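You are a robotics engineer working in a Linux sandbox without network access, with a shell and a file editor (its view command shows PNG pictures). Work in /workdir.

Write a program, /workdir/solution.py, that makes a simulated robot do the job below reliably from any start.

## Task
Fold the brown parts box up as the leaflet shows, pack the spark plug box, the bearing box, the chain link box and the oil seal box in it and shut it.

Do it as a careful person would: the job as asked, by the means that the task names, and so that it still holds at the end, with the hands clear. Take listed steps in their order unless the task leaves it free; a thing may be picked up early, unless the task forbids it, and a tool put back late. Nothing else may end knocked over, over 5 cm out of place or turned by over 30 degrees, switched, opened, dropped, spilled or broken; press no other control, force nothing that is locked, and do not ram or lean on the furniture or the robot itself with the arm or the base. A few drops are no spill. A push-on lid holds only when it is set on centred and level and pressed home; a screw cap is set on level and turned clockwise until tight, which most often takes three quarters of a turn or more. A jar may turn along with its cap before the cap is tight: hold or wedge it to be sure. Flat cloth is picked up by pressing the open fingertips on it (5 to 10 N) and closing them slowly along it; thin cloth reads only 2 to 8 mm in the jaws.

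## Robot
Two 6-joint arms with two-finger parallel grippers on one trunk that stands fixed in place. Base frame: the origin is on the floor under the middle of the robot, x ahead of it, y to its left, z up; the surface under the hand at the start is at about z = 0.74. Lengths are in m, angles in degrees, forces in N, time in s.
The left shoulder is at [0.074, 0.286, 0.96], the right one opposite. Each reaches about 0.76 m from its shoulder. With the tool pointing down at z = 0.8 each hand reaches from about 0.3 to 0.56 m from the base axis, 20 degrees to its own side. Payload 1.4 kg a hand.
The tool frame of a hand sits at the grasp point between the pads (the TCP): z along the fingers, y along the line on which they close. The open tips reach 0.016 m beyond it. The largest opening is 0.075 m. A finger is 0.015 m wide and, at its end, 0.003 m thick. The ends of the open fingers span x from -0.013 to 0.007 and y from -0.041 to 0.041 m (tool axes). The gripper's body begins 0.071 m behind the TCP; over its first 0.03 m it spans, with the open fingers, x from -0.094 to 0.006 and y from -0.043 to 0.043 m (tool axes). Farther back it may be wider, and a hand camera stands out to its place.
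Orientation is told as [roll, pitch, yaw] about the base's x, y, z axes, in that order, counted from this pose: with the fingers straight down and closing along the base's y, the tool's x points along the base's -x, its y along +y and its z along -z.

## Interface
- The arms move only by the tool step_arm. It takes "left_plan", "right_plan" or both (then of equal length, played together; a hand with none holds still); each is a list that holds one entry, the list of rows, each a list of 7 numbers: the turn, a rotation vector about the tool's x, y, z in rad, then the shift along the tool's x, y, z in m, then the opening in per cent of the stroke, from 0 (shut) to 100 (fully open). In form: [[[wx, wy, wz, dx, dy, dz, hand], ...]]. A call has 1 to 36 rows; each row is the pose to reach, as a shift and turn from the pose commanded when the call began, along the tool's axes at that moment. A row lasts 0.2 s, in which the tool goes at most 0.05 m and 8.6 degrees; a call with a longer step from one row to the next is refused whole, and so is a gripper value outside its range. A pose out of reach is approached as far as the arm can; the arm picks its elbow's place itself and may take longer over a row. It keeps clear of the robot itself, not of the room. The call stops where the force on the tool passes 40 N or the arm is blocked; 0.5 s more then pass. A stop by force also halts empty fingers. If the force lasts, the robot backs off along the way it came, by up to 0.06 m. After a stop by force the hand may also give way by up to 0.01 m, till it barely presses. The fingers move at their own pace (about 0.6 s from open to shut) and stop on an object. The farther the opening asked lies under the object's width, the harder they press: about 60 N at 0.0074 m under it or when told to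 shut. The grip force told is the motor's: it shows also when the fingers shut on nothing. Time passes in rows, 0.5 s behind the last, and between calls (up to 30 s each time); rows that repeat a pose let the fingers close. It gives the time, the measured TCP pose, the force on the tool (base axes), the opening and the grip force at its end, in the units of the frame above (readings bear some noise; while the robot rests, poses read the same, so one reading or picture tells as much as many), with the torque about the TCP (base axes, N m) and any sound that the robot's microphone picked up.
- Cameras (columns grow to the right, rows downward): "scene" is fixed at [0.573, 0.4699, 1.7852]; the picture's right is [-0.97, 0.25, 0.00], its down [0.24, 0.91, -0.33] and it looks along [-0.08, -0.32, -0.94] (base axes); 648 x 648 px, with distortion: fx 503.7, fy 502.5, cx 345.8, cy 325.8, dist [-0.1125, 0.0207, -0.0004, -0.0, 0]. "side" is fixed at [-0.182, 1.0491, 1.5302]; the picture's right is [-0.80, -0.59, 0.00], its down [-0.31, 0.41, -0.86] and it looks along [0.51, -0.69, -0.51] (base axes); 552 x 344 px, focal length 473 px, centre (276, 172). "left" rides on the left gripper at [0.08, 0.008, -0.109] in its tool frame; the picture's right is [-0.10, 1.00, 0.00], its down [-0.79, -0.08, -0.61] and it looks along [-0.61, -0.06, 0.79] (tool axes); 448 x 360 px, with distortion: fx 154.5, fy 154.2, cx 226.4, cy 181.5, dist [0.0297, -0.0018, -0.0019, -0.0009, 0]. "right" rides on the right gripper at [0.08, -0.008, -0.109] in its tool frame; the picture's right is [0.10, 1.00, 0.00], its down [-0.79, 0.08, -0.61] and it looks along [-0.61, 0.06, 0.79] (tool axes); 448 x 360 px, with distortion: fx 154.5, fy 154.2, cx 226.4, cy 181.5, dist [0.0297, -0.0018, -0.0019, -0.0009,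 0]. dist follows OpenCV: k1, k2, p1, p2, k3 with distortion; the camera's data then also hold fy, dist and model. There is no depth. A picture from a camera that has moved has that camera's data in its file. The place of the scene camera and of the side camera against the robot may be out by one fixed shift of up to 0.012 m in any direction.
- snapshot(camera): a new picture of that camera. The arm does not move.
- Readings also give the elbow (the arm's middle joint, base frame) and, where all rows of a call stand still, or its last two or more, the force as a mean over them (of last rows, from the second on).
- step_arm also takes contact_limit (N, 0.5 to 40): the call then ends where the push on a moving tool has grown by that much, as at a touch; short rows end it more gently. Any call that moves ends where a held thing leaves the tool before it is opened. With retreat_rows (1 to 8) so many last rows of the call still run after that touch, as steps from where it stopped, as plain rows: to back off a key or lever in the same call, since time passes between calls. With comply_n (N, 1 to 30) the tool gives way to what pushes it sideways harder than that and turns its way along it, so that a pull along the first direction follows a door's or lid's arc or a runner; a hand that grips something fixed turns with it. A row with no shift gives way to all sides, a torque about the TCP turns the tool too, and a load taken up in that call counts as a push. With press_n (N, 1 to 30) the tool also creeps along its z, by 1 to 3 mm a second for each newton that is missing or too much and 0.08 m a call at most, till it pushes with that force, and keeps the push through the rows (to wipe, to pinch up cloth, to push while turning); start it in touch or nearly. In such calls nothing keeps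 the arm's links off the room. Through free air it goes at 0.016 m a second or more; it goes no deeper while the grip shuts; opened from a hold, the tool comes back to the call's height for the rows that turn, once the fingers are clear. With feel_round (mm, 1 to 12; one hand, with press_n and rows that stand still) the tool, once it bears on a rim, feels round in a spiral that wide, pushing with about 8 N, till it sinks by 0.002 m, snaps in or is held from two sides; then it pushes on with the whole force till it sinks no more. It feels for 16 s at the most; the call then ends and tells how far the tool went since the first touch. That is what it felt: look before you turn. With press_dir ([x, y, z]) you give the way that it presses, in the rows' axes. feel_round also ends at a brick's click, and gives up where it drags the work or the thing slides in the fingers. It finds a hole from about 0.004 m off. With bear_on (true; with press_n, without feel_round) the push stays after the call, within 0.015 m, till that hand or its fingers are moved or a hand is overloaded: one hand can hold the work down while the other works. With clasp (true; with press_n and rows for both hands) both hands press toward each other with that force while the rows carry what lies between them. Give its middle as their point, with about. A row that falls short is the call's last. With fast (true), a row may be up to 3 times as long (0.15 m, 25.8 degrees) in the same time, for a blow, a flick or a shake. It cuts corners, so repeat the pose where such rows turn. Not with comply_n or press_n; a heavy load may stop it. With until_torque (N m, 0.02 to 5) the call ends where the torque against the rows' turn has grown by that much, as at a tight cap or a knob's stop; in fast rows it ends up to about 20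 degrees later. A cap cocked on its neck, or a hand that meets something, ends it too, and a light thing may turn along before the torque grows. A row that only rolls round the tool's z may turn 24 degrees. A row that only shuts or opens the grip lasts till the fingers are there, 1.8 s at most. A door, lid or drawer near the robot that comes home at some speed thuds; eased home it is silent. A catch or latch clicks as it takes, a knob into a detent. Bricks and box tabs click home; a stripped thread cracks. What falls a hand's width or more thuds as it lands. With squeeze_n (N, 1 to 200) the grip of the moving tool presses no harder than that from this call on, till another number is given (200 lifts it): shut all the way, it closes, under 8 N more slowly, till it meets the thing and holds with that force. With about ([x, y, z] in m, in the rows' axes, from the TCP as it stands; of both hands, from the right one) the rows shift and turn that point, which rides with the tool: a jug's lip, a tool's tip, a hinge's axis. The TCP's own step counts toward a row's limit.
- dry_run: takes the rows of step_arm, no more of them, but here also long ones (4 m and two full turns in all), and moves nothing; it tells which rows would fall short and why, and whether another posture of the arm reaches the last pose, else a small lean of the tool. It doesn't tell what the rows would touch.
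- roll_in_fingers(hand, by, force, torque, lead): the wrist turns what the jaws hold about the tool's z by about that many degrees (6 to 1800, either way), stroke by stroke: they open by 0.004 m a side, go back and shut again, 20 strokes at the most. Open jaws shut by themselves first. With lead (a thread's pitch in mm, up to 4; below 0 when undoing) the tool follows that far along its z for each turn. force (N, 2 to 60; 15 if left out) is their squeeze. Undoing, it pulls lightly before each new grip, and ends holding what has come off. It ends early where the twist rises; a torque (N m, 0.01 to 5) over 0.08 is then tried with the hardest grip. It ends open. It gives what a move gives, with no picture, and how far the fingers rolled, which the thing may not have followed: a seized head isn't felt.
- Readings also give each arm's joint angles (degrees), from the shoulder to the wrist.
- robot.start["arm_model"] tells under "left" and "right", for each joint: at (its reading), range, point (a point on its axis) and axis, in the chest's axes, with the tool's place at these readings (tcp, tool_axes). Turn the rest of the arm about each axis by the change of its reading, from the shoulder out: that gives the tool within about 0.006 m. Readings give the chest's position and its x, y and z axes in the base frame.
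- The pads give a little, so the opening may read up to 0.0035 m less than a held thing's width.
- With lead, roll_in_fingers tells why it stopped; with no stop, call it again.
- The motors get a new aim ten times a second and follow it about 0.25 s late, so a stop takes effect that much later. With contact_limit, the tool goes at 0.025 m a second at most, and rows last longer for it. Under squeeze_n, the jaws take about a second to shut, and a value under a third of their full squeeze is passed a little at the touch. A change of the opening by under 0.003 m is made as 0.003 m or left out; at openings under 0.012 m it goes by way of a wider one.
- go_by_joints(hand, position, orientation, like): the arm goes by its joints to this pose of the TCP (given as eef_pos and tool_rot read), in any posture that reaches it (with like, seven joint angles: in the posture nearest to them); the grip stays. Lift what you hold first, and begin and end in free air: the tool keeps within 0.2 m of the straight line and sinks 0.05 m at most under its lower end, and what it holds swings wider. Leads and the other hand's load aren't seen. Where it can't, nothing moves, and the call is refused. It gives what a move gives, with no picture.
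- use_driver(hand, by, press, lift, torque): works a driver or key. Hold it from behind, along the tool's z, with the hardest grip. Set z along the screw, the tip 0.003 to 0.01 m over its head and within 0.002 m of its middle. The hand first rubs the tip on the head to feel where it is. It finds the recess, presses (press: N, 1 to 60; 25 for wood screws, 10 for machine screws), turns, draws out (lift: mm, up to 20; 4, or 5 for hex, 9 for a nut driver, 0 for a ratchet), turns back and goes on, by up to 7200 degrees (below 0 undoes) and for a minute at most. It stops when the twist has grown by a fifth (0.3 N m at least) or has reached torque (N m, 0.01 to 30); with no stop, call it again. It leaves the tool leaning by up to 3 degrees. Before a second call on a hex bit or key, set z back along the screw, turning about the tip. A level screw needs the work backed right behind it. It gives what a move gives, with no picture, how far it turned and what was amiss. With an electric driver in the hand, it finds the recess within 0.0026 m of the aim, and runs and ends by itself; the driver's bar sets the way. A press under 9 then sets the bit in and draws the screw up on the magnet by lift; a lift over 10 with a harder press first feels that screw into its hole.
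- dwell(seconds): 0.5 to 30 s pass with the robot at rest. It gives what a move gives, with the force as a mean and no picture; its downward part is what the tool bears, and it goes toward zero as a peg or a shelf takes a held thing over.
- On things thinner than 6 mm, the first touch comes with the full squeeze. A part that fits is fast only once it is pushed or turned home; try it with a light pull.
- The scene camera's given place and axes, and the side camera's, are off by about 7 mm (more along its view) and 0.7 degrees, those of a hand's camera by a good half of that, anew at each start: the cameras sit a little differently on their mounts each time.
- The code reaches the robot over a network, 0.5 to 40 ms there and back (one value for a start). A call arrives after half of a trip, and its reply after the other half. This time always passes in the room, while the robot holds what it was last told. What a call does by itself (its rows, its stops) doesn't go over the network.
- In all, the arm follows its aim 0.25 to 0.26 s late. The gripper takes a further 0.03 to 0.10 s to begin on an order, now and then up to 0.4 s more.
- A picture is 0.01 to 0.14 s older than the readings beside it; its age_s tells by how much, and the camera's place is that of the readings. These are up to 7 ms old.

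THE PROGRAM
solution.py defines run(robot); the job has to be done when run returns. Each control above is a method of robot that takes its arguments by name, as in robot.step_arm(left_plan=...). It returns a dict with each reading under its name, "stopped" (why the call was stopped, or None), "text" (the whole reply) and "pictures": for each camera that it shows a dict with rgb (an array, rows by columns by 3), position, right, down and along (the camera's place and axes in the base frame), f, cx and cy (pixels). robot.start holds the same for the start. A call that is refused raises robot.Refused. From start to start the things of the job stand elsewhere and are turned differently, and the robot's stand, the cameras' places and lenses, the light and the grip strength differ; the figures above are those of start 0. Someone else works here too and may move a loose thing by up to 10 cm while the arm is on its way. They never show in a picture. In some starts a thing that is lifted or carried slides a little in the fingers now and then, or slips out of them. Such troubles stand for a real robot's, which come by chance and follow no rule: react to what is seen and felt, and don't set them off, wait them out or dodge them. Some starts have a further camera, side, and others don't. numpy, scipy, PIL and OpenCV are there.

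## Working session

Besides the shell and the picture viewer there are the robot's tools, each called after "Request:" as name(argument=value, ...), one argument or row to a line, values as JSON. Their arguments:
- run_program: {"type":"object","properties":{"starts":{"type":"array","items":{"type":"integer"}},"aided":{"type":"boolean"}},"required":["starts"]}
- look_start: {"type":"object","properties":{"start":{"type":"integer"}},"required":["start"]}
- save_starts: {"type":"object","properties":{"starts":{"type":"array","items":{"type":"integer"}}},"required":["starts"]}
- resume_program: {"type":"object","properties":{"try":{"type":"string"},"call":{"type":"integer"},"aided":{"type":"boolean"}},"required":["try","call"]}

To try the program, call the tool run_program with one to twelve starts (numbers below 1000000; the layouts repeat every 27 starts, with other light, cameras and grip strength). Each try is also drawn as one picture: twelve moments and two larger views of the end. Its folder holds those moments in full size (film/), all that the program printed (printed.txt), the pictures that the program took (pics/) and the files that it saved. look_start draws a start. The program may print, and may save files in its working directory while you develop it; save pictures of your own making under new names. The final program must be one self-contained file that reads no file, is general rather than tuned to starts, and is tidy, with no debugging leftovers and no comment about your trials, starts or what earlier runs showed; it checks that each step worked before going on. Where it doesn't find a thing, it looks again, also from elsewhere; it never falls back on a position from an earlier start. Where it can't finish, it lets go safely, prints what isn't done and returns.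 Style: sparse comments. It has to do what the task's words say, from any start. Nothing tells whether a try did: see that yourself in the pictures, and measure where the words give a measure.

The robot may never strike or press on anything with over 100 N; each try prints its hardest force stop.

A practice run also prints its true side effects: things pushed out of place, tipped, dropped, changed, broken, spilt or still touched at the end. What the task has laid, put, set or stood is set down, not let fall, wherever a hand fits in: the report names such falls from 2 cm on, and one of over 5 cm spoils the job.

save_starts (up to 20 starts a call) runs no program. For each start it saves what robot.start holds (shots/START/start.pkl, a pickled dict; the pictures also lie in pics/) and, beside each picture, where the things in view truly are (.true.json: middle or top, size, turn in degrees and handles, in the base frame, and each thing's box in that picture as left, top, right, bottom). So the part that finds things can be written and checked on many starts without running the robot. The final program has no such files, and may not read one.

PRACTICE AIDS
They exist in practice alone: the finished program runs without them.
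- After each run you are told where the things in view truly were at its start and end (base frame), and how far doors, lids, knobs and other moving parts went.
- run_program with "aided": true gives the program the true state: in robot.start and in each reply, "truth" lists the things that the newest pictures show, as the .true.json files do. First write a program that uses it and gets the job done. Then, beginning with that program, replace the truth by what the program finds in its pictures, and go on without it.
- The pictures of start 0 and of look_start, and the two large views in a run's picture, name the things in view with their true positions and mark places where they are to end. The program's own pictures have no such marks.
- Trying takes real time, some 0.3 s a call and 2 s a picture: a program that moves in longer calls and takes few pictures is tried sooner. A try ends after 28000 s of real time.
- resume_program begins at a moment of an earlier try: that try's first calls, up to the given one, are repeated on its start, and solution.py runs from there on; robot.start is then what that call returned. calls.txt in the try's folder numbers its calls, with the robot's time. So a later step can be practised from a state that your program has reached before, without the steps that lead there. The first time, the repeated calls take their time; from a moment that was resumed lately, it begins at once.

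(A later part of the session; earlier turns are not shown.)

```bash
cd /workdir && cat src/i_shut.py src/j_run.py
```

```text
from h_fold import *  # build: drop

SLOTS = {"bearing box": (-55, 22), "spark plug box": (-35, -32), "chain link box": (8, 41), "oil seal box": (50, -19)}
LID_WORK = [probe for s in BOTH for probe in (
    (s, (s * 160, 205, 20), hand(s, 42, 20), 0.5), (s, (s * 124, 205, 4), hand(s, 42, 20), 0.5),
    (s, (0, 175, 3), hand(s, 28, 22), 0.5))] + [
    (RIGHT, (58, 294, 4), hand(RIGHT, 55, 22), 0.5), (RIGHT, (110, 294, 20), hand(RIGHT, 55, 22), 0.5)]
SHUT_WORK = [(RIGHT, (118, 200, 15), hand(RIGHT, 55, 15), 0.5), (RIGHT, (25, 38, 78), hand(RIGHT, 38), 1),
             (LEFT, (-97, -45, 52), hand(LEFT, 55, 10), 1), (LEFT, (0, -100, 80), hand(LEFT, 35, 20, 90), 1)]


def footprint(T, size):
    return apply(T, corners((-size[0] / 2, -size[1] / 2, 0), (size[0] / 2, size[1] / 2, 0)))


class Packer(Folder):
    def grasp_for(self, T, size):
        """The tool's axes in an item's frame that the arm reaches best, both there and in the box."""
        arm, options = self.arms[RIGHT], []
        for turn in range(0, 360, 90 if size[1] - size[0] < 1 else 180):
            for lean in (20, 10, 0):
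                R = rot(Z, turn - 90) @ hand(RIGHT, lean, 0, 90)
                _, miss, off = arm.solve(apply(T, 5 * Z), T[:3, :3] @ R)
                options.append((3 * miss + off + abs(lean - 18) * 0.15, R, lean))
        return min(options, key=lambda option: option[0])[1:]

    def pack(self, name):
        s, arm = RIGHT, self.arms[RIGHT]
        self.place(BACK_WORK, 30)
        self.park(LEFT)
        if name not in self.items:
            raise Failed(f"the {name} isn't seen")
        for _ in range(4):
            T, size = self.items[name]
            R, lean = self.grasp_for(T, size)
            self.travel(s, Way(apply(T, 65 * Z), T[:3, :3] @ R, opening=min(STROKE, size[0] + 24)))
            self.items[name] = find_item(self.picture(s), name, self.floor, T[:3, 3])
            if not self.items[name]:
                del self.items[name]
                raise Failed(f"the {name} isn't where it was")
            if norm(self.items[name][0][:3, 3] - T[:3, 3]) < 15:
                break
        T, size = self.items.pop(name)
        R, lean = self.grasp_for(T, size)
        self.source = grip = Way(apply(T, 5 * Z), T[:3, :3] @ R, speed=60)
        self.go(s, grip.moved(30 * Z), grip)
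        grip.opening = 0
        self.go(s, *[grip] * 6, squeeze_n=12)
        if abs(arm.width - size[0] + 1) > 5:
            raise Failed(f"the {name} isn't in the fingers")

        def slot(up=0):
            return self.way((*SLOTS[name], THICK + 5 + up), hand(s, lean, 0, 90))

        arm.load = size[1] / 2 + 5
        self.go(s, grip.moved(90 * Z))
        self.travel(s, slot(95))
        self.stay(s)
        if abs(arm.width - size[0] + 1) > 5:
            raise Failed(f"the {name} has left the fingers")
        self.set_down(slot())
        self.items[name] = find_item(self.picture(s), name, self.floor, slot().point)
        self.note_packed()

    def set_down(self, way):
        arm = self.arms[RIGHT]

        def at(up, **options):
            return Way(way.point + up * Z, way.R, **options)

        self.go(RIGHT, at(85), at(17), at(0, speed=40), at(0, push=-3 * Z))
        arm.load = 0
        self.go(RIGHT, *[at(0, opening=arm.width + 9)] * 3, at(80, speed=100))
        self.go(RIGHT, at(80, opening=STROKE), squeeze_n=200)

    def note_packed(self):
        """Counts the items as packed that lie in the box, clear of where the wings and the flap come down."""
        for name, item in list(self.items.items()):
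            if item:
                x, y, _ = apply(inv(self.B), footprint(*item)).T
                if np.abs(x).max() < 87 and -54 < y.min() and y.max() < 68:
                    self.packed.add(name)
            if not item or name in self.packed:
                del self.items[name]

    def follow(self, side, at, legs, force, most):
        """Pushes along legs of angles, each time as much harder as the tip had lagged behind."""
        for leg in legs:
            self.go(side, *[at(a, force) for a in leg])
            way = at(leg[-1], 1)
            force = np.clip(force + 0.8 * self.arms[side].lacking(way, way.push), 0.1, most)

    def hoist(self):
        """Swings the lid up by its flap, so that it stays off the table for a finger to get under it."""
        self.place(LID_WORK, 30)
        s, R, outward = RIGHT, hand(RIGHT, 52, 15), self.B[:3, 0]

        def at(a, force=0, gap=0):
            return self.pushing({"back": a}, "flap", 58, 280, R, force, gap, 90)

        self.park(LEFT)
        self.travel(s, at(self.angles["back"], gap=12).moved(45 * outward + 15 * Z))
        self.stay(s)
        first = self.angles["back"]
        self.go(s, at(first, gap=12).moved(45 * outward), at(first, gap=8), at(first), *[at(a, 1.5) for a in np.linspace(first + 5, 60, 7)])
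        self.go(s, *map(at, (50, 40, 30, 19)), at(19, gap=12), at(19, gap=12).moved(45 * outward))
        self.look(s, expect={"back": 12})
        if self.angles["back"] < 7:
            raise Failed("the lid stays on the table")

    def crease(self, name):
        """One hand presses the lid flat while the other bends the flap or a wing over."""
        s = RIGHT if name == "flap" else name[1]
        if name == "flap":
            x, y, legs = 58, 294, [(40, 50, 60), (70, 80, 90), (100, 110), (120, 120)]
        else:
            x, y, legs = s * 124, 205, [(40, 50, 60), (70, 85, 100), (115, 130, 145), (160, 170, 176)]

        def at(a, force):
            R = hand(s, between(a, (30, 120), (42, 25)), 20)
            if name == "flap":
                R = hand(s, between(a, (30, 90), (55, 45)), between(a, (0, 60), (22, 12)))
            return self.pushing({"back": 0, "lid": 0, name: a}, name, x, y, R, force)

        def press(a, up=0, force=0):
            return self.way(on_card({"back": a}, "lid", 0, 170, -THICK - up), hand(-s, 28, 22), opening=0, push=-force * Z, speed=80)

        self.place(LID_WORK, 8 if name == "flap" else 30)
        if self.angles["back"] < 7:
            self.hoist()
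        outward = s * self.B[:3, 0]
        self.travel(s, at(0, 0).moved(max(38, 112 - abs(x)) * outward + 20 * Z))
        self.travel(-s, press(self.angles["back"], 45))
        self.stay(s)
        first = self.angles["back"]
        self.move({s: [at(0, 0).moved(30 * outward + 6 * Z), at(0, 0).moved(Z)], -s: [press(first, 25), press(first, 10)]})
        self.go(-s, *map(press, np.linspace(first, 0, 5)), press(0, force=18))
        self.follow(s, at, legs, 5, 14)
        most = legs[-1][-1]
        if name != "flap":
            self.go(s, *[at(most, 14)] * 2)
        ways = [at(a, 0) for a in range(most - 15, int(0.55 * most - 25), -15)]
        self.go(s, *ways, ways[-1].moved(40 * outward + 30 * Z))
        self.go(-s, press(0), press(0, 70))
        self.look(s, expect={name: 0.59 * most - 9, "back": 3})

    def is_shut(self):
        return self.angles["back"] + self.angles["lid"] > 174

    def shut(self):
        """One hand brings the lid over, the other tucks the flap in behind the front wall."""
        s, wall = RIGHT, vec(-87, -45, 52)
        Rw, Rf = hand(LEFT, 55, 10), hand(LEFT, 35, 20, 90)

        def raising(a, force, gap=0):
            R = hand(s, between(a, (90, 152, 175), (55, 38, 15)), between(a, (10, 80), (15, 0)))
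            return self.pushing({"back": min(a, 90), "lid": max(a - 90, 0)}, "lid", between(a, (80, 120), (78, 35)), 207.7, R, force, gap, 80)

        def lid(ajar, force, along=0, reach=45, gap=0, speed=60):
            way = self.pushing({"back": 87, "lid": 93 - ajar}, "lid", 25, 122.7 + reach, hand(s, 38), force, gap, speed)
            way.push = way.push + along * self.B[:3, 1]
            return way

        def flap(ajar, a, force, gap=0, up=0):
            way = self.pushing({"back": 86, "lid": 94 - ajar, "flap": a}, "flap", 0, 288, Rf, force, gap, 60)
            way.push = way.push + up * Z
            return way

        if self.angles["back"] < 7:
            self.hoist()
        self.place(SHUT_WORK, 2)
        self.travel(s, raising(self.angles["back"], 0, 4).moved(45 * self.B[:3, 0] + 15 * Z))
        self.travel(LEFT, self.way(wall + (-10, 0, 30), Rw, opening=0))
        self.stay(s)
        first = self.angles["back"]
        self.go(LEFT, self.way(wall + 3 * Z, Rw, speed=60), self.way(wall, Rw, push=-22 * Z))
        self.go(s, raising(first, 0, 4).moved(40 * self.B[:3, 0]), raising(first, 0, 4), *[raising(a, 1.5) for a in np.linspace(first, 90, 8)],
                *[raising(a, 2.5) for a in (100, 110, 120, 130)])
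        self.follow(s, raising, [(138, 145), (152,)], 3, 8)
        self.go(s, *[lid(29, 150 / r, 80 / r, r) for r in (75, 60, 45)], lid(29, 3.5, -1))
        self.go(LEFT, self.way(wall, Rw), self.way(wall + (-45, -15, 20), Rw))
        self.look(*BOTH, expect={"back": 90, "lid": 58})
        ajar, rest = 180 - self.angles["back"] - self.angles["lid"], self.angles["flap"]
        self.travel(LEFT, flap(ajar, rest, 0, 20))
        self.go(LEFT, flap(ajar, rest, 0, 2))
        self.move({s: [lid(29, f, -g) for f, g in ((3.5, 1), (4.5, 2), (6.5, 3), (8, 3.5))],
                   LEFT: [flap(ajar + k, a, 2 + k, up=0.4 * k) for k, a in enumerate((75, 87, 98, 106))]})
        self.note("flap in")  # build: drop
        self.move({s: [lid(24, 11, -3, speed=20), lid(19, 14, -3, speed=20)], LEFT: [flap(25, 106, 5), flap(20, 105, 5)]})
        self.note("e20")  # build: drop
        self.go(s, lid(12, 18, -2, speed=20))
        self.note("pressed")  # build: drop
        point = self.here(LEFT)
        self.move({s: [lid(12, 10)] * 2, LEFT: [self.way(point + (0, -22, 5), Rf), self.way(point + (-10, -22, 45), Rf)]})
        self.go(s, lid(4, 0), lid(4, 0, gap=15), lid(4, 0, gap=70))
        self.park(*BOTH)
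        self.angles["flap"] = 88.0
        self.inspect({"back": 89, "lid": 92})
        if not self.is_shut():
            raise Failed("the lid has sprung up")
from i_shut import *  # build: drop

SIDE_NAMES = {LEFT: "left", RIGHT: "right"}


class Job(Packer):
    sighted = calibrated = seated = raised = False

    def first_sight(self):
        self.park(*BOTH)
        self.locate([self.picture()], span=((170, 250), 180))
        self.calibrate(VIEWS[:3])
        self.sighted = True

    def prepare(self):
        self.place(FRONT_WORK)
        self.calibrate(VIEWS)
        self.calibrated = True

    def steps(self):
        """Each step of the job: its name, whether it is done, the hinges it moves, and how it is done."""
        def bend(what, name, least, action):
            side = "" if name in SWING else SIDE_NAMES[name[1]] + " "
            return f"fold the {side}{what}", self.angles[name] > least, [name], action, name

        return [("find the blank", self.sighted, [], self.first_sight),
                ("lay the blank ready", self.calibrated, [], self.prepare),
                *[bend("side", ("side", s), 72, self.fold_side) for s in (RIGHT, LEFT)],
                *[bend("front ear", ("front ear", s), 74, self.fold_ear) for s in BOTH],
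                ("lock the front wall", self.clicks > 1, ["front", "inner"], self.roll_front),
                ("press the front wall home", self.seated, [], self.seat_front),
                *[bend("back ear", ("back ear", s), 74, self.fold_ear) for s in BOTH],
                ("raise the back wall", self.raised, ["back"], self.raise_back),
                *[(f"pack the {name}", name in self.packed, [], self.pack, name) for name in SLOTS],
                bend("lid's flap", "flap", 50, self.crease),
                *[bend("wing", ("wing", s), 82, self.crease) for s in (RIGHT, LEFT)],
                ("shut the lid", self.is_shut(), ["back", "lid", "flap"], self.shut)]

    def inspect(self, expect):
        """Looks at the box with the arms out of the way, and then with each hand from above."""
        pictures = self.locate([self.picture()], expect)
        for s in BOTH:
            way = self.way((s * 55, 0, 150), hand(s, 8, 5, 80), opening=STROKE)
            q, miss, _ = self.arms[s].solve(way.point, way.R)
            if self.sighted and miss < 3 and self.room(self.arms[s].bulk(q, STROKE)) > 20:
                self.travel(s, way)
                pictures.append(self.picture(s))
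                self.park(s)
        return self.locate(pictures, {name: self.angles[name] for name in expect})

    def withdraw(self, side):
        """Puts back what the hand carries, lets go and draws back."""
        arm = self.arms[side]
        if arm.load and arm.width > 10:
            self.travel(side, self.source.moved(90 * Z))
            self.set_down(self.source)
        arm.load = 0
        way = Way(arm.tip(), arm.now[:3, :3], speed=80)
        if way.point[2] < TABLE + 160:
            way.opening = arm.width + 14 if arm.width > arm.opening + 1.5 else None
            self.go(side, way, way, way.backed(45), way.backed(45).moved(45 * Z))
        self.go(side, Way(arm.tip(), arm.now[:3, :3]), squeeze_n=200)

    def clear_hands(self):
        for action, side in itertools.product((self.withdraw, self.park), (RIGHT, LEFT)):
            with suppress(Failed):
                action(side)

    def recover(self, hinges):
        for _ in range(3):
            self.clear_hands()
            with suppress(Failed):
                for s in BOTH:
                    self.jump(s, self.arms[s].goal)
                self.survey(self.inspect({name: self.angles[name] for name in hinges})[0])
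                return self.note_packed()

    def work(self):
        """Does the first step that isn't done until all are; gives the names of those left undone."""
        tries = Counter()
        while True:
            left = [step for step in self.steps() if not step[1]]
            if self.is_shut():
                return []
            if tries[left[0][0]] == 4:
                return [step[0] for step in left]
            name, _, hinges, action, *arguments = left[0]
            tries[name] += 1
            self.begin(name)  # build: drop
            try:
                action(*arguments)
            except Failed as trouble:
                print(f"{name}: {trouble}")
                self.recover(hinges)


def run(robot):
    job = Job(robot)
    undone = job.work()
    job.clear_hands()
    if undone:
        print("Not done:", "; ".join(undone))
```

```bash
cd /workdir && cat src/a_geom.py src/b_card.py src/c_arm.py
```

```text
"""Folds the parts box, packs the four small boxes into it and shuts it.

Lengths are in mm, angles in degrees, forces in N. The box frame has its origin on the table
under the middle of the bottom panel, x toward the right side, y toward the lid and z up.
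"""
import itertools
import re
from collections import Counter
from contextlib import suppress

import cv2
import numpy as np
from scipy.optimize import least_squares, minimize
from scipy.spatial.transform import Rotation

LEFT, RIGHT = -1, 1
TABLE = 740.0
DOWN = np.diag([-1.0, 1.0, -1.0])
X, Y, Z = np.eye(3)


class Failed(Exception):
    pass


def vec(*a):
    return np.array(a, float)


def norm(v):
    return np.linalg.norm(v, axis=-1)


def unit(v):
    v = np.asarray(v, float)
    return v / (norm(v)[..., None] + 1e-12)


def cross(a, b):
    return a[..., [1, 2, 0]] * b[..., [2, 0, 1]] - a[..., [2, 0, 1]] * b[..., [1, 2, 0]]


def sin(deg):
    return np.sin(np.radians(deg))


def cos(deg):
    return np.cos(np.radians(deg))


def wrap(deg, period=360):
    return (deg + period / 2) % period - period / 2


def rot(axis, deg=1.0):
    return cv2.Rodrigues(np.asarray(axis, float) * np.radians(deg))[0]


def rotvec(R):
    return np.degrees(Rotation.from_matrix(R).as_rotvec())


def pose(R=None, p=(0, 0, 0)):
    T = np.eye(4)
    if R is not None:
        T[:3, :3] = R
    T[:3, 3] = p
    return T


def flat_pose(x, y, yaw, z=TABLE):
    return pose(rot(Z, yaw), (x, y, z))


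def yaw_of(T):
    return np.degrees(np.arctan2(T[1, 0], T[0, 0]))


def inv(T):
    return pose(T[:3, :3].T, -T[:3, :3].T @ T[:3, 3])


def apply(T, p):
    return np.asarray(p, float) @ T[:3, :3].T + T[:3, 3]


def turn_about(axis, point, deg):
    R = rot(axis, deg)
    return pose(R, point - R @ point)


def nudge(x):
    return pose(rot(x[:3]), x[3:6])


def blend(A, B, t):
    R = A[:3, :3] @ rot(rotvec(A[:3, :3].T @ B[:3, :3]), t)
    return pose(R, A[:3, 3] + t * (B[:3, 3] - A[:3, 3]))


def nearest_rotation(M):
    u, _, v = np.linalg.svd(np.array(M, float))
    return u @ v


def facing(fingers, camera):
    """Tool axes with the fingers along one direction and the camera's side toward the other."""
    z = unit(fingers)
    x = unit(camera - np.dot(camera, z) * z)
    return np.array([x, cross(z, x), z]).T
from a_geom import *  # build: drop

THICK = 3.0
MID = THICK / 2


def mirrored(half):
    return half + [(-x, y) for x, y in half[::-1]]


def blank():
    """Per panel: parent, a point of its hinge, the way it lies from there, and its flat outline."""
    panels = {
        "bottom": (None, (0, 0), (0, 0), mirrored([(96.5, -71.6), (96.5, 71.6)])),
        "front": ("bottom", (0, -71.6), (0, -1), mirrored([(96, -122.7), (96, -71.6)])),
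        "top": ("front", (0, -122.7), (0, -1), mirrored([(92, -129.4), (92, -122.7)])),
        "inner": ("top", (0, -129.4), (0, -1), mirrored([(90, -180), (92, -129.4)])),
        "back": ("bottom", (0, 71.6), (0, 1), mirrored([(96, 71.6), (96, 122.7)])),
        "lid": ("back", (0, 122.7), (0, 1), mirrored([(92.5, 122.7), (92.5, 255.1)])),
        "flap": ("lid", (0, 255.1), (0, 1), mirrored([(87, 255.1), (77, 301)])),
    }
    sided = {
        "side": ("bottom", (96.5, 0), (1, 0), [(96.5, -68.2), (148, -68.2), (148, 68.2), (96.5, 68.2)]),
        "front ear": ("side", (122, -68.2), (0, -1), [(100, -129), (135, -129), (145, -112), (145, -68.2), (100, -68.2)]),
        "back ear": ("side", (122, 68.2), (0, 1), [(100, 68.2), (146, 68.2), (146, 110), (136, 127.5), (100, 127.5)]),
        "wing": ("lid", (92.5, 190), (1, 0), [(92.5, 127), (106, 134), (121, 152), (135, 177), (135, 234), (92.5, 250)]),
    }
    for s in (LEFT, RIGHT):
        for name, (parent, at, way, outline) in sided.items():
            panels[name, s] = ((parent, s) if parent in sided else parent, (s * at[0], at[1]),
                               (s * way[0], way[1]), [(s * x, y) for x, y in outline[::s]])
    return panels


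PANELS = blank()
HINGES = [name for name in PANELS if name != "bottom"]


def hinge(name):
    _, at, way, _ = PANELS[name]
    return cross(vec(*way, 0), Z), vec(*at, MID)


def fold(angles):
    """Where each panel lies in the box frame, as a motion from its place in the flat blank."""
    T, angles = {"bottom": np.eye(4)}, {"top": angles.get("inner", 0), **angles}
    for name in HINGES:
        T[name] = T[PANELS[name][0]] @ turn_about(*hinge(name), angles.get(name, 0.0))
    return T


def on_card(angles, name, x, y, off=0.0):
    """A point of a panel, given in the flat blank, so far off its outer face."""
    return apply(fold(angles)[name], (x, y, -off))


def beyond(outline, points):
    """How far points lie outside a convex outline that runs anticlockwise."""
    corners = np.array(outline, float)
    along = unit(np.roll(corners, -1, 0) - corners)
    normals = np.c_[along[:, 1], -along[:, 0]]
    return (points[..., :2] @ normals.T - (normals * corners).sum(1)).max(-1)


def slab_gap(spheres, T, outline, low, high):
    p = apply(inv(T), spheres[:, :3])
    off = np.maximum(low - p[:, 2], p[:, 2] - high)
    return (np.hypot(beyond(outline, p).clip(0), off.clip(0)) - spheres[:, 3]).min()
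from b_card import *  # build: drop

JOINTS = [0, 1, 3, 4, 5, 6]
STIFFNESS = vec(350, 350, 300, 50, 20, 15) * 1000 * np.pi / 180
FRICTION = vec(0.08, 0.27, 0.12, 0.6, 0.6, 0.6)
STROKE = 75.0
TIP = vec(2, 0, 16)


def beads(*capsules):
    return np.array([[*p, r] for a, b, r in capsules for p in np.linspace(a, b, 2 + int(norm(vec(*a) - b) / r))])


FINGER = beads(((3, 0, 10), (-4, 0, -10), 7), ((-8, 0, -16), (-14, 0, -28), 14), ((-20, 0, -38), (-32, 0, -52), 22),
               ((-5, 0, -40), (-8, 0, -60), 18))
HAND = beads(((-55, 0, -58), (-60, 0, -60), 22), ((-43, 0, -105), (-43, 0, -165), 32),
             *[((-80, y, -86), (-8, y, -86), 17) for y in (-29, 0, 29)],
             ((-15, 0, -150), (85, 0, -132), 7), ((92, 0, -124), (93, 0, -126), 21))


def camera_pose(data):
    return pose(nearest_rotation([data["right"], data["down"], data["along"]]).T, 1000 * vec(*data["position"]))


class Arm:
    def __init__(self, start, side):
        self.side = side
        self.name = "left" if side == LEFT else "right"
        model = start["arm_model"][self.name]
        chest = 1000 * vec(*start["chest position"])
        self.at = np.array(model["at"])[JOINTS]
        self.low, self.high = np.array(model["range"])[JOINTS].T + [[4], [-4]]
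        self.high[2] = 160
        self.points = 1000 * np.array(model["point"])[JOINTS] + chest
        self.axes = unit(np.array(model["axis"])[JOINTS])
        self.tool = pose(nearest_rotation(model["tool_axes"]).T, 1000 * vec(*model["tcp"]) + chest)
        self.offset, self.shift = np.zeros(6), np.zeros(3)
        self.q = np.array(start[self.name + "_joint angles"])[JOINTS]
        self.read(start)
        self.settle()
        self.opening, self.load = self.width, 0
        self.told_mount = self.mount = inv(self.reading) @ camera_pose(start["pictures"][self.name])

    def read(self, reply):
        n = self.name
        R = Rotation.from_euler("xyz", reply[n + "_tool_rot"], degrees=True).as_matrix() @ DOWN
        self.reading = pose(R, 1000 * vec(*reply[n + "_eef_pos"]))
        self.q = np.array(reply[n + "_joint angles"])[JOINTS]
        self.width = 1000 * reply[n + "_width"]
        self.force = vec(*reply[n + "_force"])
        self.torque = 1000 * vec(*reply[n + "_wrist_torque"])

    def settle(self, q=None):
        self.aim = self.goal = self.q if q is None else q
        self.drag, self.push = np.zeros(6), np.zeros(3)

    def chain(self, q):
        T, points, axes = np.eye(4), [], []
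        for p, a, d in zip(self.points, self.axes, q - self.at):
            points.append(apply(T, p))
            axes.append(T[:3, :3] @ a)
            T = T @ turn_about(a, p, d)
        return T @ self.tool, np.array(points), np.array(axes)

    def fk(self, q):
        return self.chain(q)[0]

    def jacobian(self, q, tip=TIP):
        """The true tool pose at these motor angles, and how the tip shifts and turns with each."""
        T, points, axes = self.chain(q + self.offset)
        return pose(None, self.shift) @ T, np.radians(cross(axes, apply(T, tip) - points)).T, axes.T

    @property
    def now(self):
        return self.jacobian(self.q)[0]

    def tip(self, tip=TIP):
        return apply(self.now, tip)

    def bulk(self, q, opening=0.0):
        """Spheres (x, y, z, radius) that cover the arm."""
        T, points, axes = self.chain(q + self.offset)
        _, shoulder, elbow, wrist, knuckle, _ = points
        crook = elbow + 55 * cross(unit(wrist - elbow), axes[2])
        links = beads((shoulder, elbow, 45), (crook, wrist, 40), (wrist - 15 * axes[3], wrist + 15 * axes[3], 36),
                      (wrist, knuckle, 32), (knuckle, knuckle - 34 * axes[4], 34))
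        hand = np.vstack([FINGER + (0, opening / 2, 0, 0), FINGER - (0, opening / 2, 0, 0), HAND, (*TIP, self.load)])
        return np.vstack([np.c_[apply(T, hand[:, :3]), hand[:, 3]], links]) + [*self.shift, 0]

    def solve(self, point, R, tip=TIP, q=None):
        """Motor angles that bring the tip to the point; the tool leans off R where the joints need it."""
        q = np.clip(self.goal if q is None else q, self.low, self.high)
        for _ in range(60):
            T, Jp, Jr = self.jacobian(q, tip)
            miss = point - apply(T, tip)
            J = np.vstack([Jp, 0.15 * Jr])
            e = np.r_[miss, 0.15 * rotvec(R @ T[:3, :3].T)]
            free = np.ones(6, bool)
            for _ in range(3):
                A = J * free
                step = np.linalg.solve(A.T @ A + 0.004 * np.eye(6), A.T @ e)
                stuck = free & (((q >= self.high) & (step > 0)) | ((q <= self.low) & (step < 0)))
                if not stuck.any():
                    break
                free &= ~stuck
            size = np.abs(step).max()
            q = np.clip(q + step * min(1, 15 / (size + 1e-9)), self.low, self.high)
            if size < 0.02:
                break
        T = self.jacobian(q)[0]
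        return q, norm(point - apply(T, tip)), norm(rotvec(R @ T[:3, :3].T))

    def spring(self, q, force, tip):
        """How far the joints' aim has to lie beyond q for the tip to push with that force."""
        return np.degrees(self.jacobian(q, tip)[1].T @ force) / STIFFNESS

    def lacking(self, way, direction):
        """The further push along a direction that would bring the tip to its place."""
        give = direction @ self.jacobian(self.q, way.tip)[1] @ self.spring(self.q, direction, way.tip)
        return direction @ (way.point - self.tip(way.tip)) / give


def gap(a, b):
    return (norm(a[:, None, :3] - b[:, :3]) - a[:, 3:] - b[:, 3]).min()


class Way:
    """A place for a fingertip in the base frame, with the push it is to give there."""

    def __init__(self, point, R, tip=TIP, opening=None, push=(0, 0, 0), speed=150):
        self.point, self.R, self.tip, self.opening = vec(*point), R, vec(*tip), opening
        self.push, self.speed = vec(*push), speed

    def moved(self, by):
        return Way(self.point + by, self.R, self.tip, self.opening)

    def backed(self, by):
        return self.moved(-by * self.R[:, 2])


class Rig:
    def __init__(self, robot):
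        self.robot = robot
        self.arms = {s: Arm(robot.start, s) for s in (LEFT, RIGHT)}
        self.text, self.clicks = "", 0

    def call(self, control, **arguments):
        try:
            reply = getattr(self.robot, control)(**arguments)
        except self.robot.Refused as refusal:
            for arm in self.arms.values():
                arm.settle()
            raise Failed(f"{control} was refused: {refusal}")
        if "left_eef_pos" in reply:
            self.text = reply["text"]
            self.clicks += sum(line.count("click") for line in self.text.splitlines() if line.startswith("heard"))
            for arm in self.arms.values():
                arm.read(reply)
        return reply

    def wait(self, seconds):
        self.call("dwell", seconds=seconds)

    def jump(self, side, q):
        arm = self.arms[side]
        T = arm.fk(q)
        self.call("go_by_joints", hand=arm.name, position=(T[:3, 3] / 1000).tolist(),
                  orientation=Rotation.from_matrix(T[:3, :3] @ DOWN).as_euler("xyz", degrees=True).tolist(),
                  like=np.insert(q, 2, 0).tolist())
        arm.settle(q)

    def plan(self, side, ways):
        """For each way, rows of (goal, drag, push, aim, opening) that lead the arm there."""
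        arm = self.arms[side]
        q, drag, push, aim, opening = arm.goal, arm.drag, arm.push, arm.aim, arm.opening
        legs = []
        for way in ways:
            rows = []
            legs.append(rows)
            end, miss, _ = arm.solve(way.point, way.R, way.tip, q)
            if miss > 6:
                raise Failed(f"the {arm.name} hand can't reach {np.round(way.point)}")
            A, B = (arm.jacobian(k)[0] @ pose(None, way.tip) for k in (q, end))
            if (way.opening or 0) > opening:
                opening = min(max(opening, arm.width), way.opening)
            push0, opening0 = push, opening
            opening1 = opening if way.opening is None else way.opening
            steps = max(norm(B[:3, 3] - A[:3, 3]) / (0.2 * way.speed), norm(rotvec(A[:3, :3].T @ B[:3, :3])) / 6,
                        norm(way.push - push) / 6, abs(opening1 - opening) / 25, 1)
            for t in np.linspace(0, 1, int(np.ceil(steps)) + 1)[1:]:
                T = blend(A, B, t)
                last, q = q, end if t == 1 else arm.solve(T[:3, 3], T[:3, :3], way.tip, q)[0]
                drag = np.clip(drag + 3 * (q - last), -FRICTION, FRICTION)
                push, opening = push0 + t * (way.push - push0), opening0 + t * (opening1 - opening0)
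                before, aim = aim, np.clip(q + drag + arm.spring(q, push, way.tip), arm.low - 3, arm.high + 3)
                D = inv(arm.fk(before)) @ arm.fk(aim)
                parts = int(max(norm(D[:3, 3]) / 45, norm(rotvec(D[:3, :3])) / 8)) + 1
                rows += [(q, drag, push, before + (aim - before) * (k + 1) / parts, opening) for k in range(parts)]
        return legs

    def play(self, plans, **options):
        plans = {s: rows for s, rows in plans.items() if rows}
        length = max(map(len, plans.values()), default=0)
        queue = [{s: rows[min(i, len(rows) - 1)] for s, rows in plans.items()} for i in range(length)]
        standing = {s: (arm.goal, arm.drag, arm.push, arm.aim, arm.opening) for s, arm in self.arms.items()}
        for _ in range(length + 3):
            if not queue:
                break
            batch, queue = queue[:36], queue[36:]
            arguments = dict(options)
            for s in batch[0]:
                arm = self.arms[s]
                back, steps = inv(arm.fk(arm.aim)), []
                for row in batch:
                    arm.goal, arm.drag, arm.push, arm.aim, arm.opening = row[s]
                    D = back @ arm.fk(arm.aim)
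                    steps.append([*np.radians(rotvec(D[:3, :3])).tolist(), *(D[:3, 3] / 1000).tolist(),
                                  float(np.clip(100 * arm.opening / STROKE, 0, 100))])
                arguments[arm.name + "_plan"] = [steps]
            stopped = self.call("step_arm", **arguments)["stopped"]
            if stopped or "out of reach" in self.text:
                for s in self.arms if stopped else plans:
                    self.arms[s].settle()
                if self.arms[RIGHT].load or "left the tool" not in (stopped or ""):
                    raise Failed(f"the arm stopped: {stopped or 'out of reach'}")
                # Card that slides out of the jaws stops both arms, and they take up their ways again.
                rest = [{**standing, **row} for row in batch[int(re.search(r"row (\d+)", stopped)[1]) - 1:] + queue]
                queue = [{s: (*row[:3], (row[3] + self.arms[s].q) / 2, row[4]) for s, row in rest[0].items()}] + rest

    def move(self, ways, **options):
        plans = {s: self.plan(s, w) for s, w in ways.items()}
        if len({len(legs) for legs in plans.values()}) == 1:
            for legs in zip(*plans.values()):
                n = max(map(len, legs))
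                for rows in legs:
                    rows[:] = [rows[i * len(rows) // n] for i in range(n)]
        self.play({s: sum(legs, []) for s, legs in plans.items()}, **options)

    def room(self, spheres):
        """How much room the spheres have toward the table and the robot's stand."""
        x, _, z, r = spheres.T
        return min((z - r).min() - TABLE, np.maximum(x - r - 165, z - r - 880).min())

    def route(self, side, way):
        """The shortest clear path through the joints, by way of raised and drawn-back places."""
        arm, other = self.arms[side], self.arms[-side]
        others, opening = other.bulk(other.q, other.width), max(arm.opening, way.opening or 0)
        end, miss, _ = arm.solve(way.point, way.R, way.tip)
        if miss > 6:
            raise Failed(f"the {arm.name} hand can't reach {np.round(way.point)}")

        def room(q):
            spheres = arm.bulk(q, opening)
            return min(self.room(spheres), gap(spheres, others) - 15)

        def stops(q):
            T = arm.jacobian(q)[0]
            shifts = [-60 * T[:3, 2], 60 * Z, 130 * Z, 60 * Z - 90 * T[:3, 2], (0, -side * 90, 100), (-40, -side * 150, 140)]
            return [q] + [arm.solve(apply(T, TIP) + d, T[:3, :3], TIP, q)[0] for d in shifts]

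        def length(path):
            return np.abs(np.diff(path, axis=0) * (3, 3, 2, 1, 1, 0.7)).max(1).sum()

        def shortfall(path, limit):
            worst, done, total = 0, 0, length(path)
            for a, b in zip(path, path[1:]):
                step = length([a, b])
                for t in np.linspace(0, 1, int(step / 6) + 2)[1:]:
                    wanted = min(25, first + (done + t * step) / 3, last + (total - done - t * step) / 3)
                    worst = max(worst, wanted - room(a + t * (b - a)))
                    if worst >= limit:
                        return worst
                done += step
            return worst

        first, last = room(arm.goal) - 3, room(end) - 3
        best, least = None, np.inf
        for path in sorted(([arm.goal, a, b, end] for a in stops(arm.goal) for b in stops(end)), key=length):
            short = shortfall(path, least)
            if short < least:
                best, least = path, short
            if least == 0:
                break
        self.least = least  # build: drop
        if least > 25:
            raise Failed(f"no clear way for the {arm.name} hand")
        return best

    def travel(self, side, way, **options):
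        arm, rows = self.arms[side], []
        path, aim = self.route(side, way), arm.aim
        opening = arm.opening if way.opening is None else way.opening
        for a, b in zip(path, path[1:]):
            drag = np.clip(3 * (b - a), -FRICTION, FRICTION)
            while np.abs(b - a).max() > 1e-6:
                step = b + drag - aim
                pace = norm(arm.jacobian(aim)[1] @ step) / 36, norm(arm.jacobian(aim)[2] @ step) / 7, np.abs(step).max() / 9
                aim = aim + step / max(1, *pace)
                rows.append((aim - drag, drag, np.zeros(3), aim, opening))
                if max(pace) <= 1:
                    break
        self.play({side: rows or [(arm.goal, arm.drag, arm.push, aim, opening)]}, **options)
```

```bash
cd /workdir && cat dev/harness.py dev/items_test.py dev/ll dev/build.py; cat /tmp/r19.py /tmp/clr.py; ls; ls tries 2>/dev/null | tail -20
```

```text
import sys,pickle,builtins,os,glob,time,traceback
np.set_printoptions(precision=1,suppress=True,linewidth=200)
NAMES={'inner wall':'inner','wall top':'top','front wall':'front','back wall':'back','lid':'lid','lid flap':'flap'}
for _s,_n in ((LEFT,'left'),(RIGHT,'right')):
    NAMES.update({_n+' side':('side',_s),_n+' front ear':('front ear',_s),_n+' back ear':('back ear',_s),_n+' lid wing':('wing',_s)})
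def short(k): return k if isinstance(k,str) else 'LR'[k[1]>0]+''.join(w[0] for w in k[0].split())
def log(*a):
    with open('log.txt','a') as f: builtins.print(*a,file=f)
def print(*a): log('!!',*a); builtins.print(*a)
class Stop(Exception): pass
class Dev(Job):
    def __init__(s,robot):
        s.n=0; s.clock=0; s.true={}; s.fresh=set(); s.TB=None; s.pics=[]; s.titems={}; s.step=''; s.peak=0
        s.eat(robot.start.get('truth')); super().__init__(robot)
    def eat(s,truth):
        for t in truth or []:
            if 'now' in t: k=NAMES[t['name'][16:]]; s.true[k]=t['now']; s.fresh.add(k)
            if t['name']=='brown parts box': s.TB=flat_pose(*1000*vec(*t['centre'][:2]),t['yaw'],1000*t['centre'][2]-1.5)
            if t['name'] in ITEMS: s.titems[t['name']]=flat_pose(*1000*vec(*t['centre'][:2]),t['yaw'],1000*t['foot_top_z'][0])
    def call(s,c,**k):
        s.n+=1; r=super().call(c,**k); s.clock=r.get('clock',s.clock)
        if c=='snapshot': s.eat(r.get('truth'))
        if c=='step_arm':
            x=[l for l in r['text'].split('\n') if not l.startswith(('left_','right_','clock','chest','left joints','right joints','stops so far'))]
            if x: log('   #',s.n,x,[a.force.round() for a in s.arms.values()])
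            F=max(norm(a.force) for a in s.arms.values())
            if 'trace' in ARGS: log('     ',s.n,*[f'{a.name[0]} goal{apply(inv(s.B)@a.jacobian(a.goal)[0],TIP)} tip{s.here(k)} F{(a.force@s.B[:3,:3]).round()} w{a.width:.1f}' for k,a in s.arms.items() if a.name+'_plan' in s.last])
        return r
    def picture(s,side=None,data=None):
        p=super().picture(side,data)
        s.pics.append(dict(n=s.n,side=side,data={**p.data,'rgb':cv2.imencode('.png',p.data['rgb'])[1]},T=p.T,slack=p.slack,pivot=p.pivot,mask=cv2.imencode('.png',(p.robot/8).clip(0,255).astype('u1'))[1],
                           step=s.step,true=dict(s.true),TB=s.TB,titems=dict(s.titems),B=getattr(s,'B',None),angles=dict(s.angles)))
        p.rec=s.pics[-1]; return p
    def state(s):
        o=f'box({s.B[0,3]:.0f},{s.B[1,3]:.0f},{yaw_of(s.B):.0f})'
        if s.TB is not None: D=inv(s.TB)@s.B; o+=f' err({D[0,3]:.0f},{D[1,3]:.0f},{yaw_of(D):.1f})'
        for k,a in s.angles.items():
            t=s.true.get(k) if k in s.fresh else None
            if k=='inner' and t is not None: t=(t+s.true.get('top',t))/2
            if (k not in s.fixed and (abs(a)>2.5 or abs(t or 0)>2.5)) or (k in s.fixed and t is not None and abs(t-a)>3): o+=f' {short(k)}={a:.0f}'+(f'/{t:.0f}' if t is not None else '')
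        s.fresh=set(); return o
    def locate(s,pictures,expect=None,**k):
        who=[f.function for f in __import__('inspect').stack()[1:4] if f.function not in('look','locate')][0]
        try: return super().locate(pictures,expect,**k)
        finally:
            for p in pictures: p.rec.update(fitB=s.B,fitA=dict(s.angles),fitT=p.T,expect=expect)
            log(f' {s.n} {who}',s.state(),'m',*merits(pictures,s.B,s.angles).round().astype(int),*[p.change[3:].round().astype(int) for p in pictures[1:]])
    def note(s,tag,cams=('left','right')):
        if 'notes' not in ARGS or s.TB is None: return
        for c in cams: s.picture(dict(left=LEFT,right=RIGHT,scene=None)[c])
        log(f' {s.n} <{tag}>',*[f'{short(k)}={s.true[k]:.0f}' for k in s.fresh if abs(s.true[k])>2 and abs(s.true[k]-90)>3],*[f'{a.name[0]}{s.here(k).round()}F{(a.force@s.B[:3,:3]).round()}' for k,a in s.arms.items() if a.tip()[2]<900]); s.fresh=set()
    def calibrate(s,v):
        try: super().calibrate(v)
        finally: log('  calib',*[f'{a.offset} {a.shift.round()}' for a in s.arms.values()],s.state(),'items',len(s.items))
    def sight(s,side):
        p=super().sight(side)
        if not p: log('   no sight',s.n,side)
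        return p
    def better_place(s,*a):
        t=time.process_time(); r=super().better_place(*a)
        if r is not None: log('   place',r,f'{time.process_time()-t:.1f}s')
        return r
    def route(s,side,way):
        r=super().route(side,way)
        if s.least>6: log('   route short',s.n,side,round(s.least))
        return r
    def plan(s,side,ways):
        a=s.arms[side]; q=a.goal; E=[]
        for w in ways: q,m,e=a.solve(w.point,w.R,w.tip,q); E.append(round(e))
        if max(E)>8: log('   lean off',s.n,a.name,max(E))
        return super().plan(side,ways)
    def play(s,plans,**o):
        s.last=[s.arms[k].name+'_plan' for k in plans]
        n=max(map(len,plans.values())); Q=lambda k,i: plans[k][min(i,len(plans[k])-1)][0] if k in plans else s.arms[k].q
        I=range(0,n,2); g=[gap(s.arms[-1].bulk(Q(-1,i)),s.arms[1].bulk(Q(1,i))) for i in I]
        if min(g)<20: log(f'   gap {min(g):.0f} call {s.n+1}')
        for k in plans:
            S=np.vstack([np.delete(s.arms[k].bulk(r[0]),2*len(FINGER)+len(HAND),0)[2*len(FINGER):] for r in plans[k][::3]]); c=(s.clearance(S[:,:3])-S[:,3]).min()
            if c<3: log(f'   near things {c:.0f} call {s.n+1}')
        super().play(plans,**o)
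    def note_packed(s):
        for n,i in s.items.items():
            if i and n in s.titems and s.TB is not None:
                D=inv(s.B)@i[0]; E=inv(s.TB)@s.titems[n]
                if norm(D[:2,3])<130: log('   item',n,D[:3,3].round(),round(wrap(yaw_of(D),180)),'true',E[:3,3].round(),round(wrap(yaw_of(E),180)))
            if not i: log('   item unseen',n)
        super().note_packed()
    def recover(s,h):
        if 'once' in ARGS: s.note('failed',('left','right','scene')); raise Stop
        super().recover(h)
    def begin(s,name):
        s.step=name; log(f'{s.n} t={s.clock:.0f} cpu={time.process_time()-T0:.0f} {name.upper()}')
        pickle.dump({k:(v if k!='arms' else {j:a.__dict__ for j,a in v.items()}) for k,v in s.__dict__.items() if k not in('robot','pics','source')},open(f'ck_{s.n}.pkl','wb'))
        if any(a.startswith('stop=') and a[5:] in name for a in ARGS): raise Stop
T0=time.process_time()
def run(robot):
    global T0; T0=time.process_time()
    ck=[a[3:] for a in ARGS if a.startswith('ck=')]
    if ck:
        job=Dev.__new__(Dev); d=pickle.load(open(f'/workdir/runs/{ck[0]}.pkl','rb')); d['angles'].pop('top',0); job.__dict__.update(d); job.robot=robot; job.pics=[]; job.arms={}
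        for j,a in d['arms'].items(): job.arms[j]=Arm.__new__(Arm); job.arms[j].__dict__.update(a)
    else: job=Dev(robot)
    try:
        undone=job.work(); job.clear_hands(); log('END',job.n,f't={job.clock:.0f}','undone',undone[:1])
    except Stop: pass
    except Exception: log(traceback.format_exc()); raise
    finally: pickle.dump(job.pics,open('pics.pkl','wb'))
import sys,time,json; sys.path[:0]=['/workdir/dev','/workdir/src']
from re_look import *
mode=sys.argv[1]; ims=[]
def mark(i,p,it,k=1,o=0):
    c=p.project(apply(it[0],corners((-it[1][0]/2,-it[1][1]/2,0),(it[1][0]/2,it[1][1]/2,it[1][2]))))
    cv2.polylines(i,[cv2.convexHull((((c+.5)*k-o)*16).astype('i4'))],True,(255,255,255),1,cv2.LINE_AA,4)
if mode=='scene':
  for s in range(40):
    st=pickle.load(open(f'/workdir/shots/{s}/start.pkl','rb')); tr=json.load(open(glob.glob(f'/workdir/shots/{s}/pics/*scene*.true.json')[0])); tr=tr if isinstance(tr,list) else [v for v in tr.values() if isinstance(v,list)][0]
    class Rb: start=st
    b=Bench.__new__(Bench); Rig.__init__(b,Rb); b.scene=camera_pose(st['pictures']['scene']); p=b.picture(data=st['pictures']['scene']); D={}; t0=time.time()
    for t in tr:
        if t['name'] in ITEMS:
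            it=find_item(p,t['name'],lambda x,y:749); D[t['name']]=it and np.r_[it[0][:2,3]-1000*vec(*t['centre'][:2]),wrap(yaw_of(it[0])-t['yaw'],90),it[1][2]>25,it[2]]
    V=np.array([v for v in D.values() if v is not None]); m=np.median(V,0) if len(V) else 0
    print(s,*[f'{k[:4]}:'+('NONE' if v is None else f'{norm(v[:2]-m[:2]):.0f},{v[2]:.0f},c{v[4]:.1f}'+'UP'*int(v[3])) for k,v in D.items()],find_rag(p)[[0,1,3]].round(),round(time.time()-t0,1))
else:
  for run in sys.argv[2:]:
    for r in load(run):
        if r['step'].startswith('pack') and r['side']==1 and 'fitB' not in r:
            p=pic(r); i=tile(r); D=r['B']@inv(r['TB']); o=[]
            for n,t in r['titems'].items():
                px=p.project(apply(D@t,9*Z))
                if not(20<px[0]<428 and 15<px[1]<170): continue
                it=find_item(p,n,lambda x,y:t[2,3],t[:3,3]); o.append(f'{n[:4]}:'+('NONE' if not it else f'{(it[0]-D@t)[:2,3].round()},{wrap(yaw_of(it[0])-yaw_of(D@t),90):.0f},c{it[2]:.1f}'+'UP'*int(it[1][2]>25)))
                if it: mark(i,p,it)
            print(run,r['n'],*o); ims.append(i[:200])
  sheet(ims,4)
#!/bin/bash
n=$(ls -d /workdir/runs/* | tail -1 | xargs basename | cut -d_ -f1)
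for d in /workdir/runs/${n}_*; do echo "== $(basename $d)"; cat $d/log.txt 2>/dev/null | ${1:-cat}; done
import glob,re,sys
def build(keep=False):
    out=[]
    for f in sorted(glob.glob('/workdir/src/*.py')):
        L=[l for l in open(f) if '# build: drop' not in l or (keep and not l.startswith('from '))]
        out.append(''.join(L).strip('\n'))
    return '\n\n\n'.join(out)+'\n'
if __name__=='__main__':
    mode=sys.argv[1] if len(sys.argv)>1 else 'final'
    s=build(mode!='final')
    if mode!='final': s+=f'\n\nARGS={sys.argv[2:]!r}\n'+open('/workdir/dev/harness.py').read()
    open('/workdir/solution.py','w').write(s); compile(s,'solution.py','exec'); print(mode,len(s.splitlines()),'lines')
import sys,pickle
sys.path[:0]=['/workdir/src','/workdir/dev']
from j_run import *
np.set_printoptions(precision=1,suppress=True,linewidth=200)
def restore(ck):
    job=Job.__new__(Job); d=pickle.load(open(f'/workdir/runs/{ck}.pkl','rb')); job.__dict__.update(d); job.arms={}
    for j,a in d['arms'].items(): job.arms[j]=Arm.__new__(Arm); job.arms[j].__dict__.update(a)
    return job
if __name__=='__main__':
    j=restore('066_start19/ck_234'); arm=j.arms[RIGHT]
    q=j.arms[LEFT].solve(vec(240,350,950),AHEAD@hand(LEFT,0,0,20))[0]; j.arms[LEFT].q=q
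    T,size=j.items.pop('bearing box'); R,lean=j.grasp_for(T,size); print(T[:3,3],lean)
    g=Way(apply(T,72*Z),T[:3,:3]@R); arm.goal=arm.q=arm.solve(g.point,g.R)[0]; arm.opening=0
    slot=j.way((-55,22,80),hand(RIGHT,lean,0,90))
    path=j.route(RIGHT,slot); print(j.least)
    for a,b in zip(path,path[1:]):
        for t in np.linspace(0,1,8):
            q=a+t*(b-a); S=arm.bulk(q,45); tip=apply(arm.jacobian(q)[0],TIP)
            print(q,apply(inv(j.B),tip),round(j.room(S)),round(j.room(np.array([[*tip,28]]))))
import sys; sys.path[:0]=['/workdir/src']
from i_shut import *
np.set_printoptions(precision=0,suppress=True,linewidth=200)
def tool(p,R,w=0):
    S=np.vstack([FINGER+(0,w/2,0,0),FINGER-(0,w/2,0,0),HAND,(-43,0,-205,45)]); return np.c_[(S[:,:3]-TIP)@R.T+p,S[:,3]]
def cgap(S,A,names): F=fold(A); return min(slab_gap(S,F[n],PANELS[n][3],0,3) for n in names)
if __name__=='__main__':
  roll=[{'front':a,'top':t,'inner':i} for a,t,i in [(30,0,0),(45,5,5),(55,10,10),(68,10,10),(80,10,10),(90,10,10),(90,25,15),(90,45,15),(90,70,17),(90,90,17),(90,90,40)]]
  Rr=hand(RIGHT,16,3,90)
  for p,post in [((-36,20),(22,10,0)),((-36,20),(22,5,45)),((-36,25),(22,5,60)),((-30,25),(22,3,75)),((-30,25),(22,3,90)),((-20,25),(25,0,75)),((-10,25),(28,0,75))]:
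    S=tool(vec(*p,3),hand(LEFT,*post))
    print(p,post,vec(*[cgap(S,A,['front','top','inner']) for A in roll]),'side',round(cgap(S,{('side',LEFT):90},[('side',LEFT)])),'hands',
          vec(*[gap(S,tool(vec(55,y,z),rot(X,k)@Rr,w)) for y,z,w,k in[(-60,60,60,0),(-50,40,57,0),(-56,22,46,0),(-68,10,10,0),(-68,10,10,-16)]]))
dev
pics
runs
shots
solution.py
src
start0
```

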